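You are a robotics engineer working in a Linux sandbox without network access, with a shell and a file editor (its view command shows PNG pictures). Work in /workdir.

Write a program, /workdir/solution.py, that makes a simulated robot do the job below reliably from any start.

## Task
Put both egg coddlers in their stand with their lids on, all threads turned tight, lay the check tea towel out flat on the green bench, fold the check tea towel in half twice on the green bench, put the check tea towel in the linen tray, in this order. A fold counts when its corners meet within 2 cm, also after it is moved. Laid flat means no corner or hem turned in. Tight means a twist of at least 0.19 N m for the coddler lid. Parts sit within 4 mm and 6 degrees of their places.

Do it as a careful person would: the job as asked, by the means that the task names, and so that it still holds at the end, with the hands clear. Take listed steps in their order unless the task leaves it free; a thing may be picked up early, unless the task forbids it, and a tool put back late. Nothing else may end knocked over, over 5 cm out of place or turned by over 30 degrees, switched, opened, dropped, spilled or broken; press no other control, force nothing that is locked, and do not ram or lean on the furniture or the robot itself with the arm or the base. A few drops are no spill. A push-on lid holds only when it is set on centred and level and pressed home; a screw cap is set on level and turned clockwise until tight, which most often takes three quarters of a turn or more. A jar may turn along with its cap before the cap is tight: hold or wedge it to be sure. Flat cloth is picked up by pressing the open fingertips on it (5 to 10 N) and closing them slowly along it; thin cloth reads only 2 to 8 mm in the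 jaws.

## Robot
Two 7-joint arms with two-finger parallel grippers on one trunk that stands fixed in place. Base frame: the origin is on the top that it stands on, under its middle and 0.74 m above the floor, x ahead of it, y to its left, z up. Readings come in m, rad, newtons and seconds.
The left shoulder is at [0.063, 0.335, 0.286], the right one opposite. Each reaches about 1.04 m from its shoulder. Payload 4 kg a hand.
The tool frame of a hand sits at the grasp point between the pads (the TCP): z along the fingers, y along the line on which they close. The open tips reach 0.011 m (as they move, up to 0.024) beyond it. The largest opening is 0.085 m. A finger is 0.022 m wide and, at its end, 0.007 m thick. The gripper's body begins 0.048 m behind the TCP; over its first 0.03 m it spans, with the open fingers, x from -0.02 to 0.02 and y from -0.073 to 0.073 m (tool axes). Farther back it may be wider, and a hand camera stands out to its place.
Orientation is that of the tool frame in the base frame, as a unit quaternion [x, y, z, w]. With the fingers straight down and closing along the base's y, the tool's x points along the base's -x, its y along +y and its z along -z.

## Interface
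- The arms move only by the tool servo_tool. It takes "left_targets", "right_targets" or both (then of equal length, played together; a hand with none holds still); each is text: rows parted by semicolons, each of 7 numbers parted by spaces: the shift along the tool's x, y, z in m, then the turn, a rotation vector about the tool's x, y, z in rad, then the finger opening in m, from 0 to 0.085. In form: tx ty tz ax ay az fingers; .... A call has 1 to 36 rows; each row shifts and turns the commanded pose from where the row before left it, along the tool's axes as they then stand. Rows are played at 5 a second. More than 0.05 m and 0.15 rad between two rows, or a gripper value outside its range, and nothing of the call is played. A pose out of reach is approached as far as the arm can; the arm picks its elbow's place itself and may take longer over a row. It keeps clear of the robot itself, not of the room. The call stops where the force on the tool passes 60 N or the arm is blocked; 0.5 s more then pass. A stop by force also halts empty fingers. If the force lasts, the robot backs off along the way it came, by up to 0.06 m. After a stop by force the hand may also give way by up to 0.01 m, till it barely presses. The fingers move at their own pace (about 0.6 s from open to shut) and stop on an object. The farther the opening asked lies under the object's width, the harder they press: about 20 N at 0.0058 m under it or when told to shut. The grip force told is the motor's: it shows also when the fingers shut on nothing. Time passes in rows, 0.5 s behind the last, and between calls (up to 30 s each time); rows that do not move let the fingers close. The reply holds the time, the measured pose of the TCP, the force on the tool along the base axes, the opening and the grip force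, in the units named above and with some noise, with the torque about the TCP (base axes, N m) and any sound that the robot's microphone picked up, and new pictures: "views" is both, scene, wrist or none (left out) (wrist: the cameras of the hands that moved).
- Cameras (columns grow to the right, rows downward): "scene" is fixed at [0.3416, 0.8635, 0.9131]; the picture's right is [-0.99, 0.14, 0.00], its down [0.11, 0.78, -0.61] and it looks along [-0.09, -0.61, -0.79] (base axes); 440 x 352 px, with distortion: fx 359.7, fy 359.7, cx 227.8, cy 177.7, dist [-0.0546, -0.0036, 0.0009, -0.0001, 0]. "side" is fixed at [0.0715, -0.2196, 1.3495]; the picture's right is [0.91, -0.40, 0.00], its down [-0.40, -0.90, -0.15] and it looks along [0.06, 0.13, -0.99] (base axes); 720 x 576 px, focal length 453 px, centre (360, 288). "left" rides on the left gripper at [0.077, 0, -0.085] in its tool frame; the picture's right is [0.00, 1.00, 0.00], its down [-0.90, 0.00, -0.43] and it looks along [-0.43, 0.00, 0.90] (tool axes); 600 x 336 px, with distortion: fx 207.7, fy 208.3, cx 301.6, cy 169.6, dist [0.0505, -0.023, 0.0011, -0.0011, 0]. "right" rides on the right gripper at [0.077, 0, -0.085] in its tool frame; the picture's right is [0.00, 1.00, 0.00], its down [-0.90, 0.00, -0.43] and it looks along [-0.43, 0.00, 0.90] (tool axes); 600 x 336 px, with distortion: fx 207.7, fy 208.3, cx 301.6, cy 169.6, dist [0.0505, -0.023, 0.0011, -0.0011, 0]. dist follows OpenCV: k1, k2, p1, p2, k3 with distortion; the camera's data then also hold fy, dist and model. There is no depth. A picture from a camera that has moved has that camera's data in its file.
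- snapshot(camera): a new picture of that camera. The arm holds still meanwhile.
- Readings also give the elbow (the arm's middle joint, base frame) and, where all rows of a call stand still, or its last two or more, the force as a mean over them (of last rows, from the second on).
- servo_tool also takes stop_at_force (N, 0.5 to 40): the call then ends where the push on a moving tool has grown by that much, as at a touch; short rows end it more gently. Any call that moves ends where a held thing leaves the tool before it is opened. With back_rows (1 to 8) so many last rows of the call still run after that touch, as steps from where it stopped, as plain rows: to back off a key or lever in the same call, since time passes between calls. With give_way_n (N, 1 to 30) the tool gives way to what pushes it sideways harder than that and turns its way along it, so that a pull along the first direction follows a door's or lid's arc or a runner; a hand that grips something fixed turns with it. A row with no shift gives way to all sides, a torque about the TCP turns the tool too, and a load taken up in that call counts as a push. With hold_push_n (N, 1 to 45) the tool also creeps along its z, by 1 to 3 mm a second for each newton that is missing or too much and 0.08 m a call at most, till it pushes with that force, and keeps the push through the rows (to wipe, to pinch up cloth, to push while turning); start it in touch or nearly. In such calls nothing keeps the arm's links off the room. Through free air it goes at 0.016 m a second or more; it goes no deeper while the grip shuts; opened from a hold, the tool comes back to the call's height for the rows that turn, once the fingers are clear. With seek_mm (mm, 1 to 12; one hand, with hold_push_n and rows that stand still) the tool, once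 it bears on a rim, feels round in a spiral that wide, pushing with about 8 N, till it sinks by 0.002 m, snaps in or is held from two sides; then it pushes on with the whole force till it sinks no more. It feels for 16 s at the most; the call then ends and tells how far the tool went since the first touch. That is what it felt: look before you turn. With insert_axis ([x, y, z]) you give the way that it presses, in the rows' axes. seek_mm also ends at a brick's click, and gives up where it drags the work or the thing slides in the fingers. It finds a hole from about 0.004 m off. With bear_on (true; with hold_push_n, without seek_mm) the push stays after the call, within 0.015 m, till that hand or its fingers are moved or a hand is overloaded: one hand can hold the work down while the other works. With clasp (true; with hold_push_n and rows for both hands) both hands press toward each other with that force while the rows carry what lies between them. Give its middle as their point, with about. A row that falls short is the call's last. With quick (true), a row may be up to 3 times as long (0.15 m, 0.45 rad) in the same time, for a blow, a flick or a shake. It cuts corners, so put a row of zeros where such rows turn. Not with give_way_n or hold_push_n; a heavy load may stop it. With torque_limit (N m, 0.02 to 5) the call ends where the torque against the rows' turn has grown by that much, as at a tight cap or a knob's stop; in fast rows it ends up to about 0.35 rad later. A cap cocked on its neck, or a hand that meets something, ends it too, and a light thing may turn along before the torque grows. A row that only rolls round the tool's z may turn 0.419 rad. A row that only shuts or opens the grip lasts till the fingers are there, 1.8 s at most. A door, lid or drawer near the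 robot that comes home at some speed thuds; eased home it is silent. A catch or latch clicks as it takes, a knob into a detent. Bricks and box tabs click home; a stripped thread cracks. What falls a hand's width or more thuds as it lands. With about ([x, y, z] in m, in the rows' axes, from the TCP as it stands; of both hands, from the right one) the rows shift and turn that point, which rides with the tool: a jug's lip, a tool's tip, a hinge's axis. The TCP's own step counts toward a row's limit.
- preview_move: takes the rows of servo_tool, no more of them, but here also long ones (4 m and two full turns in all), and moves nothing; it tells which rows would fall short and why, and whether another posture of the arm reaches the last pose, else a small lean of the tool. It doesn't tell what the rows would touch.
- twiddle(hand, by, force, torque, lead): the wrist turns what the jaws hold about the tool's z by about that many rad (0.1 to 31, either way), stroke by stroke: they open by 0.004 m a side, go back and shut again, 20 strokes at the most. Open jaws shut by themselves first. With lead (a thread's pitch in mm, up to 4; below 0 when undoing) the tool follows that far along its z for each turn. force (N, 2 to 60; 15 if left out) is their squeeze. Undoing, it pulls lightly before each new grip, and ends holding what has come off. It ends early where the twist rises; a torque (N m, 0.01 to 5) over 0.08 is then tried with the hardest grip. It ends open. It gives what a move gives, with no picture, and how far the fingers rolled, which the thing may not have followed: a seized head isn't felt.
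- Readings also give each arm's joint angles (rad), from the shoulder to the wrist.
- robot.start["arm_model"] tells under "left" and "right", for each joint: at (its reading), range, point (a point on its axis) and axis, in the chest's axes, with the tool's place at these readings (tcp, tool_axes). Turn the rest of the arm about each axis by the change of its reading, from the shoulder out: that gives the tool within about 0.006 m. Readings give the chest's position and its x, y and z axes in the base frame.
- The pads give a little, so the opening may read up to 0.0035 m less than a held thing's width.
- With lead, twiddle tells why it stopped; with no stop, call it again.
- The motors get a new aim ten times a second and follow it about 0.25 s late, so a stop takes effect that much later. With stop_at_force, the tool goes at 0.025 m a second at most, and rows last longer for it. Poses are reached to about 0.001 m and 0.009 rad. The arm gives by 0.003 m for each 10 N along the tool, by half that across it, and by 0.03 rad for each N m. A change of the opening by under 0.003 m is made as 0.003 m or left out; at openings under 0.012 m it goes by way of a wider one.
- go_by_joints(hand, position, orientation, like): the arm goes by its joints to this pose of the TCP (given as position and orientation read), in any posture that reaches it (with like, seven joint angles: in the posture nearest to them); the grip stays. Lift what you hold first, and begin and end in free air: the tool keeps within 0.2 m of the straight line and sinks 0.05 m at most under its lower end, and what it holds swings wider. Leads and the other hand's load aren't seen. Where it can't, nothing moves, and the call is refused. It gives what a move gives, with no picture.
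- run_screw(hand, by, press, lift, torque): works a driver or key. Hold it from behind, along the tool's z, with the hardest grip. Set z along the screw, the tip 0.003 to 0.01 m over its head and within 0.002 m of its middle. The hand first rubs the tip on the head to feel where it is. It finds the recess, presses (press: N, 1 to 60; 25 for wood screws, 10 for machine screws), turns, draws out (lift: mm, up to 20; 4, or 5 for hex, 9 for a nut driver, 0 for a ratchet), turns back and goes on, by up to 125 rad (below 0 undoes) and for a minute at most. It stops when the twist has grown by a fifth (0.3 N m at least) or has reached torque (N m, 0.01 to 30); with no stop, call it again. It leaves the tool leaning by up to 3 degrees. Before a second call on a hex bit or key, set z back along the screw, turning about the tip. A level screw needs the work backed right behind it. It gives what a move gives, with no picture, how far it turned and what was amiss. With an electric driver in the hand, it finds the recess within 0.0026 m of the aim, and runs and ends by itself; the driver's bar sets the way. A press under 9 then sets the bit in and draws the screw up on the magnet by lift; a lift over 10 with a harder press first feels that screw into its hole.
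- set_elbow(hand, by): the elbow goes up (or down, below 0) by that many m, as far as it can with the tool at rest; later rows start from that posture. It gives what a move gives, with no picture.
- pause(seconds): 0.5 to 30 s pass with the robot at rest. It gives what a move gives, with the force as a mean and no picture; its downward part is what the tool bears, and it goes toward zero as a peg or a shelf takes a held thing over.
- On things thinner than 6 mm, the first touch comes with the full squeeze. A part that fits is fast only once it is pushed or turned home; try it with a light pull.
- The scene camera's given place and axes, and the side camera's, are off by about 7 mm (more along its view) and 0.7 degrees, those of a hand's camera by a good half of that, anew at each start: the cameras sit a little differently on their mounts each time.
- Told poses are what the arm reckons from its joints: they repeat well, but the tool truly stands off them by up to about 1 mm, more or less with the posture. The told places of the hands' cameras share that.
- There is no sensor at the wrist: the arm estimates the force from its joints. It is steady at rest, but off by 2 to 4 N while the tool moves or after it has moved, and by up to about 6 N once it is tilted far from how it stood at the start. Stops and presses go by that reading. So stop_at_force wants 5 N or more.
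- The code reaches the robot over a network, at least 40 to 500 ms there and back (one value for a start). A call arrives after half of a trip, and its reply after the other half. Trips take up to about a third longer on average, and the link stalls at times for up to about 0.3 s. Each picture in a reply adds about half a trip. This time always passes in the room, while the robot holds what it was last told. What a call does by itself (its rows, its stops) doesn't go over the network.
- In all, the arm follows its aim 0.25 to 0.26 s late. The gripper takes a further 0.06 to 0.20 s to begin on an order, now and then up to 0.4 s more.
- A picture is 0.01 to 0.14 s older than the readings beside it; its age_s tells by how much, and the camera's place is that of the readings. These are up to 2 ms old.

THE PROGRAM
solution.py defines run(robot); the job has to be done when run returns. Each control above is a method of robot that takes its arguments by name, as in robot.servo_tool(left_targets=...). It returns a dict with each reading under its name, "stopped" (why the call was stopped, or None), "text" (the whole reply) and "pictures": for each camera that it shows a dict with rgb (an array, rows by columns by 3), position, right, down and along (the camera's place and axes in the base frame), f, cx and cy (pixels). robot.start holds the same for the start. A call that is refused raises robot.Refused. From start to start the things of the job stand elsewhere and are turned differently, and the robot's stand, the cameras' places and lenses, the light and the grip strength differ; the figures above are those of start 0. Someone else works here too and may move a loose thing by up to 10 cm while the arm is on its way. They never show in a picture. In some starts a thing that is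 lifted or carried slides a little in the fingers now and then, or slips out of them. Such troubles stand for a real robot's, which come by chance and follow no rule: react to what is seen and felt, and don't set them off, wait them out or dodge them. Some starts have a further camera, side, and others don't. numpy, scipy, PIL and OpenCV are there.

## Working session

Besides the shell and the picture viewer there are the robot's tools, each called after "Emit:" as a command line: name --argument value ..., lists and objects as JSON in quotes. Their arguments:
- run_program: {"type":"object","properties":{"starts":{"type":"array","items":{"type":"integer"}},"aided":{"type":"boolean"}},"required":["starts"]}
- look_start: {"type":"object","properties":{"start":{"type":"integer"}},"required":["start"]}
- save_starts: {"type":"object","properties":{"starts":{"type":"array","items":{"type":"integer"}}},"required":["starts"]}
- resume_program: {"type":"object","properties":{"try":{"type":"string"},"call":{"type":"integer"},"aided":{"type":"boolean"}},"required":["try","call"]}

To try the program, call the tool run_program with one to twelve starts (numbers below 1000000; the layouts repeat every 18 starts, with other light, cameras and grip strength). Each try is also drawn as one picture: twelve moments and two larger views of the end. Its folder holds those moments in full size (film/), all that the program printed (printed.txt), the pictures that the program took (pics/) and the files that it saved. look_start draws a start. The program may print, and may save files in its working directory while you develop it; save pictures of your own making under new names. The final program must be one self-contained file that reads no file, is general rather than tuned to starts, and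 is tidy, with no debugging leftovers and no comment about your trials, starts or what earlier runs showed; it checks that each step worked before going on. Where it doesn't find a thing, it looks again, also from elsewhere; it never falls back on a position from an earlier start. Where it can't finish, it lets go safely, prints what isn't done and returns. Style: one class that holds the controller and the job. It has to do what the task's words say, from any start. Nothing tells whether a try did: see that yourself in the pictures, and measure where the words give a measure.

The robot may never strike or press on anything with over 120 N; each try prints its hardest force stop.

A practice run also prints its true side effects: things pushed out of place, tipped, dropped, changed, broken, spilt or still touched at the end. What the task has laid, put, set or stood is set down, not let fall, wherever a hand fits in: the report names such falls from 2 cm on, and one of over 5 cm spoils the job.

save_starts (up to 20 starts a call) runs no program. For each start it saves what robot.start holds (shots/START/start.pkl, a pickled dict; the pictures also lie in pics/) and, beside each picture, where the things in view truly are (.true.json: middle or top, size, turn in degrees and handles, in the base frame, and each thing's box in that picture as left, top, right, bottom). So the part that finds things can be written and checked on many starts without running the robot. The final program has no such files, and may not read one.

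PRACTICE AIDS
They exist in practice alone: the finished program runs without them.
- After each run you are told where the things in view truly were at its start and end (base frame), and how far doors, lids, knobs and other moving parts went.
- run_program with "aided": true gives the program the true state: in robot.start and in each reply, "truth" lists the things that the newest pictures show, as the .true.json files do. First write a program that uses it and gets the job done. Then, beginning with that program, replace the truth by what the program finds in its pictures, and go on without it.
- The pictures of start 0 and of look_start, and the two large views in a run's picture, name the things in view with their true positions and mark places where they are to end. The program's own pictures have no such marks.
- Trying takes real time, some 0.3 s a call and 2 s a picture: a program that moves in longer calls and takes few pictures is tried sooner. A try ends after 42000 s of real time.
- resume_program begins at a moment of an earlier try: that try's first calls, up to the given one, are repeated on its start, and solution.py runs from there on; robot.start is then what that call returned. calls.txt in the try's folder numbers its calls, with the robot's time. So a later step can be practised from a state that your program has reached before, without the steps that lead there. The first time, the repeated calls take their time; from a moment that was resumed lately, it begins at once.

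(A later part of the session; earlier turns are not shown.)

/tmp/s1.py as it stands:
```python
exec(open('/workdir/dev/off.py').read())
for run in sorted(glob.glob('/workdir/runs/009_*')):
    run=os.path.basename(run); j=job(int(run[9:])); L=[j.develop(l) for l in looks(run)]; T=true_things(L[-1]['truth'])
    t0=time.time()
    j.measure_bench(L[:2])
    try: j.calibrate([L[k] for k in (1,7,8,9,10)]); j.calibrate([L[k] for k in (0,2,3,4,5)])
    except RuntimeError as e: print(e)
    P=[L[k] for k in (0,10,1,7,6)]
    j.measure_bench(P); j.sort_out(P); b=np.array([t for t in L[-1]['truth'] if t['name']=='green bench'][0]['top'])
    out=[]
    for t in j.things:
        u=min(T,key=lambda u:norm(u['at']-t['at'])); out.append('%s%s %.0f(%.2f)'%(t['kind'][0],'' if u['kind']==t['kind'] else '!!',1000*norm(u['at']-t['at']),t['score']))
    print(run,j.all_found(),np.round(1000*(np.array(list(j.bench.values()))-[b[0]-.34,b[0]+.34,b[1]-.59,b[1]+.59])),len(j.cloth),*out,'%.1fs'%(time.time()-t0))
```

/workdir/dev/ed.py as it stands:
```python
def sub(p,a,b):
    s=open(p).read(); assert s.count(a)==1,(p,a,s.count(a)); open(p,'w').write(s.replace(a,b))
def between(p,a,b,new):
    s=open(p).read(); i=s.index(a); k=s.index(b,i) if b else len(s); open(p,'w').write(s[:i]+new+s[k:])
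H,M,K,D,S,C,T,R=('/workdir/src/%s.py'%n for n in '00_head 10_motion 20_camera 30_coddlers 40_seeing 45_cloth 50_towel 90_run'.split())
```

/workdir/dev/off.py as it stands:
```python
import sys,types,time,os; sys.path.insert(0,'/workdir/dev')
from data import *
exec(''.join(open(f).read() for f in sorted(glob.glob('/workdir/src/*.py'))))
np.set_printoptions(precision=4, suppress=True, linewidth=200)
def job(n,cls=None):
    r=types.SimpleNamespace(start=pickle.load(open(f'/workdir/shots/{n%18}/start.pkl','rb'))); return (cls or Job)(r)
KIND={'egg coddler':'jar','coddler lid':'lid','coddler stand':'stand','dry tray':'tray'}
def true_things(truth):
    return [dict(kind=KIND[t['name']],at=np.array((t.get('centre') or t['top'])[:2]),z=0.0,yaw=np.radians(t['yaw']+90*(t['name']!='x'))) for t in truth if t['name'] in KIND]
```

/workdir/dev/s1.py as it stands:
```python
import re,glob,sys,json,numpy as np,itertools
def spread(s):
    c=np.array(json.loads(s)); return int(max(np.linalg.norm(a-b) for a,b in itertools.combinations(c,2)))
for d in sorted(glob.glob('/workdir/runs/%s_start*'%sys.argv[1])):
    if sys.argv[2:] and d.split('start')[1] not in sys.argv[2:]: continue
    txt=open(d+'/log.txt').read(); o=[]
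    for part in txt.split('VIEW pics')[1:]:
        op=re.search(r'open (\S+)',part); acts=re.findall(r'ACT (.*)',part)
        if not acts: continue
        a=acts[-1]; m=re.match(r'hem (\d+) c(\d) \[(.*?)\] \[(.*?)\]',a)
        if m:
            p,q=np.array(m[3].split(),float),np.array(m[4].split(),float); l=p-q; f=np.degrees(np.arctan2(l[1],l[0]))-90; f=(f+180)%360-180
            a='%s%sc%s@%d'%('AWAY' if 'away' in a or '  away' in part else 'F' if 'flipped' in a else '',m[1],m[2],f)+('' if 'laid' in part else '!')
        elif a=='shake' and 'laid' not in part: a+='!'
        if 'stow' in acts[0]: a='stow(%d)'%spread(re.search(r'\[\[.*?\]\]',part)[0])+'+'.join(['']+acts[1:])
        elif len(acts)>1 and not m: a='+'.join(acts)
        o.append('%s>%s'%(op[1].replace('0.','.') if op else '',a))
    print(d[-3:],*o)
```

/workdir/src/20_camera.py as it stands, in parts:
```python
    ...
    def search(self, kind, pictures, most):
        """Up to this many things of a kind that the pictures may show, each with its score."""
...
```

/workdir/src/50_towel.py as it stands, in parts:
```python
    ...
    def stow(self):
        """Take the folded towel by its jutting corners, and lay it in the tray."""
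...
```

Emit:
run_program --starts '[1008,1009,1010,1011,1012,1013,1014,1016,1021,1022,1023,1025]'

```text
start 1008: the program ran to its end; ended at 622 s after 293 calls; force stops 0; side effects: none; picture: runs/040_start1008/film.png
truly, at the start (base frame, m): coddler stand middle [0.172, 0.228, 0.01], turned -160.0 degrees; egg coddler middle [0.439, 0.31, 0.029], turned 176.0 degrees; egg coddler middle [0.455, 0.396, 0.029], turned 30.0 degrees; coddler lid middle [0.254, 0.41, 0.018], turned -158.0 degrees; coddler lid middle [0.309, 0.297, 0.018], turned 40.0 degrees; check tea towel middle [0.302, -0.044, 0.018], its own corners [[0.331, 0.069, 0.003], [0.247, 0.047, 0.001], [0.262, 0.001, 0.034], [0.377, -0.112, 0.001]], 24% lying open; green bench top [0.235, -0.05, 0.0], turned 90.0 degrees; dry tray top [0.339, -0.406, 0.006], turned 116.0 degrees; linen tray middle [0.339, -0.406, 0.015], turned 116.0 degrees
truly, at the end (base frame, m): coddler stand middle [0.172, 0.228, 0.01], turned -160.0 degrees; egg coddler middle [0.185, 0.194, 0.041], turned 12.0 degrees; egg coddler middle [0.16, 0.261, 0.041], turned -106.0 degrees; coddler lid middle [0.185, 0.194, 0.079], turned -142.0 degrees; coddler lid middle [0.16, 0.261, 0.079], turned -96.0 degrees; check tea towel middle [0.344, -0.411, 0.012], its own corners [[0.4, -0.299, 0.007], [0.4, -0.3, 0.019], [0.407, -0.295, 0.011], [0.399, -0.299, 0.009]], 26% lying open; green bench top [0.235, -0.05, 0.0], turned 90.0 degrees; dry tray top [0.339, -0.406, 0.006], turned 116.0 degrees; linen tray middle [0.339, -0.406, 0.015], turned 116.0 degrees

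start 1009: the program ran to its end; ended at 1254 s after 504 calls; force stops 0; side effects: none; picture: runs/040_start1009/film.png
truly, at the start (base frame, m): coddler stand middle [0.287, 0.205, 0.01], turned 6.0 degrees; egg coddler middle [0.385, 0.14, 0.029], turned 111.0 degrees; egg coddler middle [0.151, 0.212, 0.029], turned 119.0 degrees; coddler lid middle [0.225, 0.377, 0.018], turned -158.0 degrees; coddler lid middle [0.338, 0.357, 0.018], turned -104.0 degrees; check tea towel middle [0.319, -0.029, 0.02], its own corners [[0.38, 0.07, 0.004], [0.291, 0.074, 0.001], [0.296, 0.003, 0.059], [0.435, -0.127, 0.001]], 27% lying open; green bench top [0.185, -0.05, 0.0], turned 90.0 degrees; dry tray top [0.276, -0.392, 0.006], turned 78.0 degrees
truly, at the end (base frame, m): coddler stand middle [0.286, 0.205, 0.01], turned 5.0 degrees; egg coddler middle [0.283, 0.241, 0.041], turned -117.0 degrees; egg coddler middle [0.288, 0.168, 0.041], turned -75.0 degrees; coddler lid middle [0.288, 0.168, 0.079], turned 128.0 degrees; coddler lid middle [0.283, 0.241, 0.079], turned -106.0 degrees; check tea towel middle [0.277, -0.39, 0.01], its own corners [[0.39, -0.329, 0.007], [0.397, -0.337, 0.013], [0.39, -0.332, 0.016], [0.389, -0.335, 0.007]], 26% lying open; green bench top [0.185, -0.05, 0.0], turned 90.0 degrees; dry tray top [0.275, -0.392, 0.006], turned 78.0 degrees; linen tray middle [0.275, -0.392, 0.015], turned 78.0 degrees

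start 1010: the program ran to its end; ended at 907 s after 346 calls; force stops 0; side effects: none; picture: runs/040_start1010/film.png
truly, at the start (base frame, m): coddler stand middle [0.307, 0.481, 0.01], turned -20.0 degrees; egg coddler middle [0.391, 0.266, 0.029], turned -140.0 degrees; egg coddler middle [0.18, 0.189, 0.029], turned 110.0 degrees; coddler lid middle [0.157, 0.433, 0.018], turned 180.0 degrees; coddler lid middle [0.469, 0.365, 0.018], turned -25.0 degrees; check tea towel middle [0.323, 0.003, 0.02], its own corners [[0.321, 0.119, 0.005], [0.256, 0.06, 0.001], [0.232, -0.005, 0.001], [0.424, -0.074, 0.001]], 23% lying open; green bench top [0.185, 0.0, 0.0], turned 90.0 degrees; dry tray top [0.289, -0.333, 0.006], turned 91.0 degrees
truly, at the end (base frame, m): coddler stand middle [0.307, 0.48, 0.01], turned -20.0 degrees; egg coddler middle [0.295, 0.445, 0.041], turned -35.0 degrees; egg coddler middle [0.319, 0.514, 0.041], turned -64.0 degrees; coddler lid middle [0.319, 0.514, 0.079], turned -174.0 degrees; coddler lid middle [0.295, 0.445, 0.079], turned 95.0 degrees; check tea towel middle [0.29, -0.332, 0.01], its own corners [[0.387, -0.245, 0.007], [0.383, -0.254, 0.021], [0.387, -0.246, 0.01], [0.385, -0.245, 0.009]], 26% lying open; green bench top [0.185, 0.0, 0.0], turned 90.0 degrees; dry tray top [0.288, -0.333, 0.006], turned 91.0 degrees; linen tray middle [0.288, -0.333, 0.015], turned 91.0 degrees

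start 1011: the program ran to its end; ended at 905 s after 373 calls; force stops 0; side effects: none; picture: runs/040_start1011/film.png
truly, at the start (base frame, m): coddler stand middle [0.233, 0.194, 0.01], turned -174.0 degrees; egg coddler middle [0.306, 0.331, 0.029], turned 108.0 degrees; egg coddler middle [0.43, 0.091, 0.029], turned -15.0 degrees; coddler lid middle [0.303, 0.452, 0.018], turned -150.0 degrees; coddler lid middle [0.397, 0.296, 0.018], turned 34.0 degrees; check tea towel middle [0.267, -0.042, 0.018], its own corners [[0.324, 0.052, 0.013], [0.251, 0.08, 0.001], [0.256, 0.006, 0.039], [0.321, -0.195, 0.001]], 26% lying open; green bench top [0.185, -0.05, 0.0], turned 90.0 degrees; dry tray top [0.335, -0.372, 0.006], turned 68.0 degrees
truly, at the end (base frame, m): coddler stand middle [0.233, 0.194, 0.01], turned -174.0 degrees; egg coddler middle [0.236, 0.159, 0.041], turned 164.0 degrees; egg coddler middle [0.228, 0.23, 0.041], turned 159.0 degrees; coddler lid middle [0.236, 0.159, 0.079], turned 86.0 degrees; coddler lid middle [0.228, 0.23, 0.079], turned -60.0 degrees; check tea towel middle [0.335, -0.376, 0.009], its own corners [[0.463, -0.341, 0.015], [0.456, -0.34, 0.009], [0.457, -0.34, 0.007], [0.46, -0.351, 0.017]], 27% lying open; green bench top [0.185, -0.05, 0.0], turned 90.0 degrees; dry tray top [0.337, -0.373, 0.006], turned 69.0 degrees; linen tray middle [0.337, -0.373, 0.015], turned 69.0 degrees

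start 1012: the program ran to its end; ended at 652 s after 303 calls; force stops 0; side effects: none; picture: runs/040_start1012/film.png
truly, at the start (base frame, m): coddler stand middle [0.195, 0.207, 0.01], turned -172.0 degrees; egg coddler middle [0.18, 0.351, 0.029], turned 177.0 degrees; egg coddler middle [0.37, 0.184, 0.029], turned -168.0 degrees; coddler lid middle [0.342, 0.434, 0.018], turned -128.0 degrees; coddler lid middle [0.432, 0.357, 0.018], turned -94.0 degrees; check tea towel middle [0.278, -0.114, 0.018], its own corners [[0.336, -0.007, 0.002], [0.25, 0.0, 0.001], [0.272, -0.075, 0.041], [0.369, -0.23, 0.001]], 26% lying open; green bench top [0.185, -0.05, 0.0], turned 90.0 degrees; dry tray top [0.335, -0.413, 0.006], turned 78.0 degrees
truly, at the end (base frame, m): coddler stand middle [0.195, 0.207, 0.01], turned -172.0 degrees; egg coddler middle [0.2, 0.171, 0.041], turned -79.0 degrees; egg coddler middle [0.189, 0.243, 0.041], turned 49.0 degrees; coddler lid middle [0.2, 0.171, 0.079], turned -100.0 degrees; coddler lid middle [0.189, 0.243, 0.079], turned -27.0 degrees; check tea towel middle [0.337, -0.42, 0.01], its own corners [[0.453, -0.36, 0.008], [0.449, -0.359, 0.013], [0.449, -0.366, 0.015], [0.454, -0.363, 0.007]], 26% lying open; green bench top [0.185, -0.05, 0.0], turned 90.0 degrees; dry tray top [0.338, -0.417, 0.006], turned 79.0 degrees; linen tray middle [0.338, -0.417, 0.015], turned 79.0 degrees

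start 1013: the program ran to its end; ended at 940 s after 428 calls; force stops 0; side effects: none; picture: runs/040_start1013/film.png
truly, at the start (base frame, m): coddler stand middle [0.173, 0.091, 0.01], turned -104.0 degrees; egg coddler middle [0.389, 0.238, 0.029], turned 61.0 degrees; egg coddler middle [0.228, 0.263, 0.029], turned 68.0 degrees; coddler lid middle [0.454, 0.36, 0.018], turned 57.0 degrees; coddler lid middle [0.311, 0.5, 0.018], turned -93.0 degrees; check tea towel middle [0.309, -0.007, 0.02], its own corners [[0.371, 0.093, 0.003], [0.292, 0.107, 0.001], [0.278, 0.037, 0.049], [0.388, -0.133, 0.001]], 26% lying open; green bench top [0.235, 0.0, 0.0], turned 90.0 degrees; dry tray top [0.399, -0.305, 0.006], turned 78.0 degrees; linen tray middle [0.399, -0.305, 0.015], turned 78.0 degrees
truly, at the end (base frame, m): coddler stand middle [0.173, 0.091, 0.01], turned -104.0 degrees; egg coddler middle [0.138, 0.099, 0.041], turned 149.0 degrees; egg coddler middle [0.206, 0.082, 0.041], turned -160.0 degrees; coddler lid middle [0.138, 0.099, 0.079], turned -7.0 degrees; coddler lid middle [0.206, 0.082, 0.079], turned 172.0 degrees; check tea towel middle [0.4, -0.309, 0.009], its own corners [[0.513, -0.253, 0.009], [0.514, -0.255, 0.012], [0.513, -0.257, 0.015], [0.518, -0.258, 0.007]], 26% lying open; green bench top [0.235, 0.0, 0.0], turned 90.0 degrees; dry tray top [0.4, -0.307, 0.006], turned 78.0 degrees; linen tray middle [0.4, -0.307, 0.015], turned 78.0 degrees
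Trying again: the grip on the lid failed.

start 1014: the program ran to its end; ended at 2011 s after 738 calls; force stops 0; side effects: none; picture: runs/040_start1014/film.png
truly, at the start (base frame, m): coddler stand middle [0.388, 0.156, 0.01], turned -58.0 degrees; egg coddler middle [0.222, 0.311, 0.029], turned -88.0 degrees; egg coddler middle [0.329, 0.336, 0.029], turned 21.0 degrees; coddler lid middle [0.442, 0.28, 0.018], turned -55.0 degrees; coddler lid middle [0.448, 0.433, 0.018], turned -32.0 degrees; check tea towel middle [0.382, -0.102, 0.018], its own corners [[0.45, -0.004, 0.01], [0.367, 0.015, 0.001], [0.339, -0.024, 0.001], [0.396, -0.266, 0.001]], 27% lying open; green bench top [0.235, -0.05, 0.0], turned 90.0 degrees; dry tray top [0.391, -0.386, 0.006], turned 62.0 degrees; linen tray middle [0.391, -0.386, 0.015], turned 62.0 degrees
truly, at the end (base frame, m): coddler stand middle [0.388, 0.156, 0.01], turned -58.0 degrees; egg coddler middle [0.419, 0.175, 0.041], turned -167.0 degrees; egg coddler middle [0.358, 0.137, 0.041], turned -17.0 degrees; coddler lid middle [0.419, 0.175, 0.079], turned 150.0 degrees; coddler lid middle [0.358, 0.137, 0.079], turned 121.0 degrees; check tea towel middle [0.377, -0.14, 0.002], its own corners [[0.29, 0.079, 0.008], [0.528, 0.07, 0.01], [0.516, -0.365, 0.001], [0.281, -0.333, 0.016]], 85% lying open; green bench top [0.235, -0.05, 0.0], turned 90.0 degrees; dry tray top [0.423, -0.524, 0.006], turned 89.0 degrees
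Trying again: the grip on the jar failed.
FAILED : raise SystemError('limit')
                         ^^^^^^^^^^^^^^^^^^^^^^^^^^
SystemError: limit

start 1016: the program ran to its end; ended at 2021 s after 776 calls; force stops 0; side effects: none; picture: runs/040_start1016/film.png
truly, at the start (base frame, m): coddler stand middle [0.251, 0.275, 0.01], turned -127.0 degrees; egg coddler middle [0.326, 0.482, 0.029], turned 47.0 degrees; egg coddler middle [0.178, 0.399, 0.029], turned -104.0 degrees; coddler lid middle [0.496, 0.233, 0.018], turned -57.0 degrees; coddler lid middle [0.399, 0.378, 0.018], turned 52.0 degrees; check tea towel middle [0.371, 0.056, 0.017], its own corners [[0.386, 0.178, 0.003], [0.307, 0.142, 0.001], [0.237, 0.003, 0.003], [0.506, -0.045, 0.001]], 31% lying open; green bench top [0.235, 0.05, 0.0], turned 90.0 degrees; dry tray top [0.313, -0.266, 0.006], turned 75.0 degrees; linen tray middle [0.313, -0.266, 0.015], turned 75.0 degrees
truly, at the end (base frame, m): coddler stand middle [0.251, 0.275, 0.01], turned -127.0 degrees; egg coddler middle [0.221, 0.298, 0.041], turned -157.0 degrees; egg coddler middle [0.279, 0.255, 0.041], turned -5.0 degrees; coddler lid middle [0.279, 0.255, 0.079], turned -77.0 degrees; coddler lid middle [0.221, 0.298, 0.079], turned 43.0 degrees; check tea towel middle [0.385, 0.018, 0.002], its own corners [[0.54, 0.23, 0.001], [0.291, 0.209, 0.001], [0.238, -0.194, 0.001], [0.539, -0.198, 0.001]], 94% lying open; green bench top [0.235, 0.05, 0.0], turned 90.0 degrees; dry tray top [0.424, -0.409, 0.006], turned 90.0 degrees
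FAILED : raise SystemError('limit')
                         ^^^^^^^^^^^^^^^^^^^^^^^^^^
SystemError: limit

start 1021: the program ran to its end; ended at 762 s after 346 calls; force stops 0; side effects: none; picture: runs/040_start1021/film.png
truly, at the start (base frame, m): coddler stand middle [0.338, 0.19, 0.01], turned 159.0 degrees; egg coddler middle [0.204, 0.492, 0.029], turned 26.0 degrees; egg coddler middle [0.203, 0.406, 0.029], turned 88.0 degrees; coddler lid middle [0.386, 0.402, 0.018], turned -138.0 degrees; coddler lid middle [0.176, 0.218, 0.018], turned -93.0 degrees; check tea towel middle [0.339, -0.028, 0.019], its own corners [[0.393, 0.067, 0.006], [0.308, 0.068, 0.001], [0.338, -0.05, 0.066], [0.446, -0.109, 0.004]], 25% lying open; green bench top [0.235, 0.0, 0.0], turned 90.0 degrees; dry tray top [0.347, -0.326, 0.006], turned 75.0 degrees; linen tray middle [0.347, -0.326, 0.015], turned 75.0 degrees
truly, at the end (base frame, m): coddler stand middle [0.337, 0.19, 0.01], turned 159.0 degrees; egg coddler middle [0.351, 0.223, 0.041], turned 111.0 degrees; egg coddler middle [0.324, 0.155, 0.041], turned 56.0 degrees; coddler lid middle [0.351, 0.223, 0.079], turned -158.0 degrees; coddler lid middle [0.324, 0.155, 0.079], turned 25.0 degrees; check tea towel middle [0.349, -0.329, 0.009], its own corners [[0.474, -0.284, 0.007], [0.461, -0.28, 0.014], [0.462, -0.281, 0.01], [0.472, -0.284, 0.009]], 27% lying open; green bench top [0.235, 0.0, 0.0], turned 90.0 degrees; dry tray top [0.35, -0.327, 0.006], turned 75.0 degrees; linen tray middle [0.35, -0.327, 0.015], turned 75.0 degrees
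Trying again: the lid is not where it was.

start 1022: the program ran to its end; ended at 1645 s after 645 calls; force stops 0; side effects: none; picture: runs/040_start1022/film.png
truly, at the start (base frame, m): coddler stand middle [0.335, 0.437, 0.01], turned 76.0 degrees; egg coddler middle [0.257, 0.552, 0.029], turned 33.0 degrees; egg coddler middle [-0.009, 0.559, 0.029], turned -120.0 degrees; coddler lid middle [0.352, 0.695, 0.018], turned 175.0 degrees; coddler lid middle [0.083, 0.68, 0.018], turned 138.0 degrees; check tea towel middle [0.232, 0.213, 0.021], its own corners [[0.304, 0.303, 0.003], [0.213, 0.316, 0.001], [0.193, 0.248, 0.053], [0.327, 0.124, 0.002]], 25% lying open; green bench top [0.135, 0.2, 0.0], turned 90.0 degrees; dry tray top [0.244, -0.099, 0.006], turned 83.0 degrees; linen tray middle [0.244, -0.099, 0.015], turned 83.0 degrees
truly, at the end (base frame, m): coddler stand middle [0.335, 0.437, 0.01], turned 76.0 degrees; egg coddler middle [0.3, 0.446, 0.041], turned 129.0 degrees; egg coddler middle [0.37, 0.429, 0.041], turned -39.0 degrees; coddler lid middle [0.3, 0.446, 0.079], turned 135.0 degrees; coddler lid middle [0.37, 0.429, 0.079], turned 99.0 degrees; check tea towel middle [0.232, -0.002, 0.008], its own corners [[0.146, -0.114, 0.001], [0.255, 0.125, 0.009], [0.442, 0.045, 0.001], [0.288, 0.007, 0.005]], 42% lying open; green bench top [0.135, 0.2, 0.0], turned 90.0 degrees; dry tray top [0.326, -0.313, 0.006], turned 90.0 degrees
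FAILED : raise SystemError('limit')
                         ^^^^^^^^^^^^^^^^^^^^^^^^^^
SystemError: limit

start 1023: the program ran to its end; ended at 921 s after 415 calls; force stops 0; side effects: none; picture: runs/040_start1023/film.png
truly, at the start (base frame, m): coddler stand middle [0.201, 0.205, 0.01], turned -16.0 degrees; egg coddler middle [0.208, 0.376, 0.029], turned -99.0 degrees; egg coddler middle [0.284, 0.479, 0.029], turned -91.0 degrees; coddler lid middle [0.332, 0.342, 0.018], turned -147.0 degrees; coddler lid middle [0.381, 0.459, 0.018], turned 8.0 degrees; check tea towel middle [0.324, -0.034, 0.02], its own corners [[0.315, 0.077, 0.012], [0.246, 0.032, 0.001], [0.254, -0.006, 0.001], [0.437, -0.108, 0.001]], 23% lying open; green bench top [0.235, 0.0, 0.0], turned 90.0 degrees; dry tray top [0.287, -0.413, 0.006], turned 97.0 degrees
truly, at the end (base frame, m): coddler stand middle [0.201, 0.205, 0.01], turned -16.0 degrees; egg coddler middle [0.191, 0.171, 0.041], turned -83.0 degrees; egg coddler middle [0.211, 0.24, 0.041], turned -165.0 degrees; coddler lid middle [0.211, 0.24, 0.079], turned 38.0 degrees; coddler lid middle [0.191, 0.171, 0.079], turned -50.0 degrees; check tea towel middle [0.293, -0.412, 0.009], its own corners [[0.384, -0.322, 0.007], [0.38, -0.329, 0.012], [0.386, -0.321, 0.01], [0.386, -0.324, 0.008]], 26% lying open; green bench top [0.235, 0.0, 0.0], turned 90.0 degrees; dry tray top [0.293, -0.413, 0.006], turned 96.0 degrees; linen tray middle [0.293, -0.413, 0.015], turned 96.0 degrees
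Trying again: the grip on the coddler failed.

start 1025: the program ran to its end; ended at 867 s after 367 calls; force stops 0; side effects: none; picture: runs/040_start1025/film.png
truly, at the start (base frame, m): coddler stand middle [0.174, 0.094, 0.01], turned -15.0 degrees; egg coddler middle [0.281, 0.302, 0.029], turned 160.0 degrees; egg coddler middle [0.331, 0.101, 0.029], turned -116.0 degrees; coddler lid middle [0.447, 0.333, 0.018], turned -4.0 degrees; coddler lid middle [0.426, 0.22, 0.018], turned 43.0 degrees; check tea towel middle [0.247, -0.13, 0.02], its own corners [[0.242, -0.021, 0.008], [0.184, -0.094, 0.001], [0.213, -0.094, 0.031], [0.368, -0.195, 0.001]], 23% lying open; green bench top [0.185, -0.05, 0.0], turned 90.0 degrees; dry tray top [0.299, -0.41, 0.006], turned 58.0 degrees
truly, at the end (base frame, m): coddler stand middle [0.174, 0.094, 0.01], turned -15.0 degrees; egg coddler middle [0.165, 0.058, 0.041], turned -126.0 degrees; egg coddler middle [0.183, 0.128, 0.041], turned 5.0 degrees; coddler lid middle [0.165, 0.058, 0.079], turned -71.0 degrees; coddler lid middle [0.183, 0.128, 0.079], turned -2.0 degrees; check tea towel middle [0.303, -0.418, 0.011], its own corners [[0.435, -0.404, 0.007], [0.429, -0.419, 0.009], [0.43, -0.418, 0.007], [0.43, -0.403, 0.009]], 26% lying open; green bench top [0.185, -0.05, 0.0], turned 90.0 degrees; dry tray top [0.302, -0.412, 0.006], turned 59.0 degrees; linen tray middle [0.302, -0.412, 0.015], turned 59.0 degrees
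Trying again: the grip on the lid failed.
```

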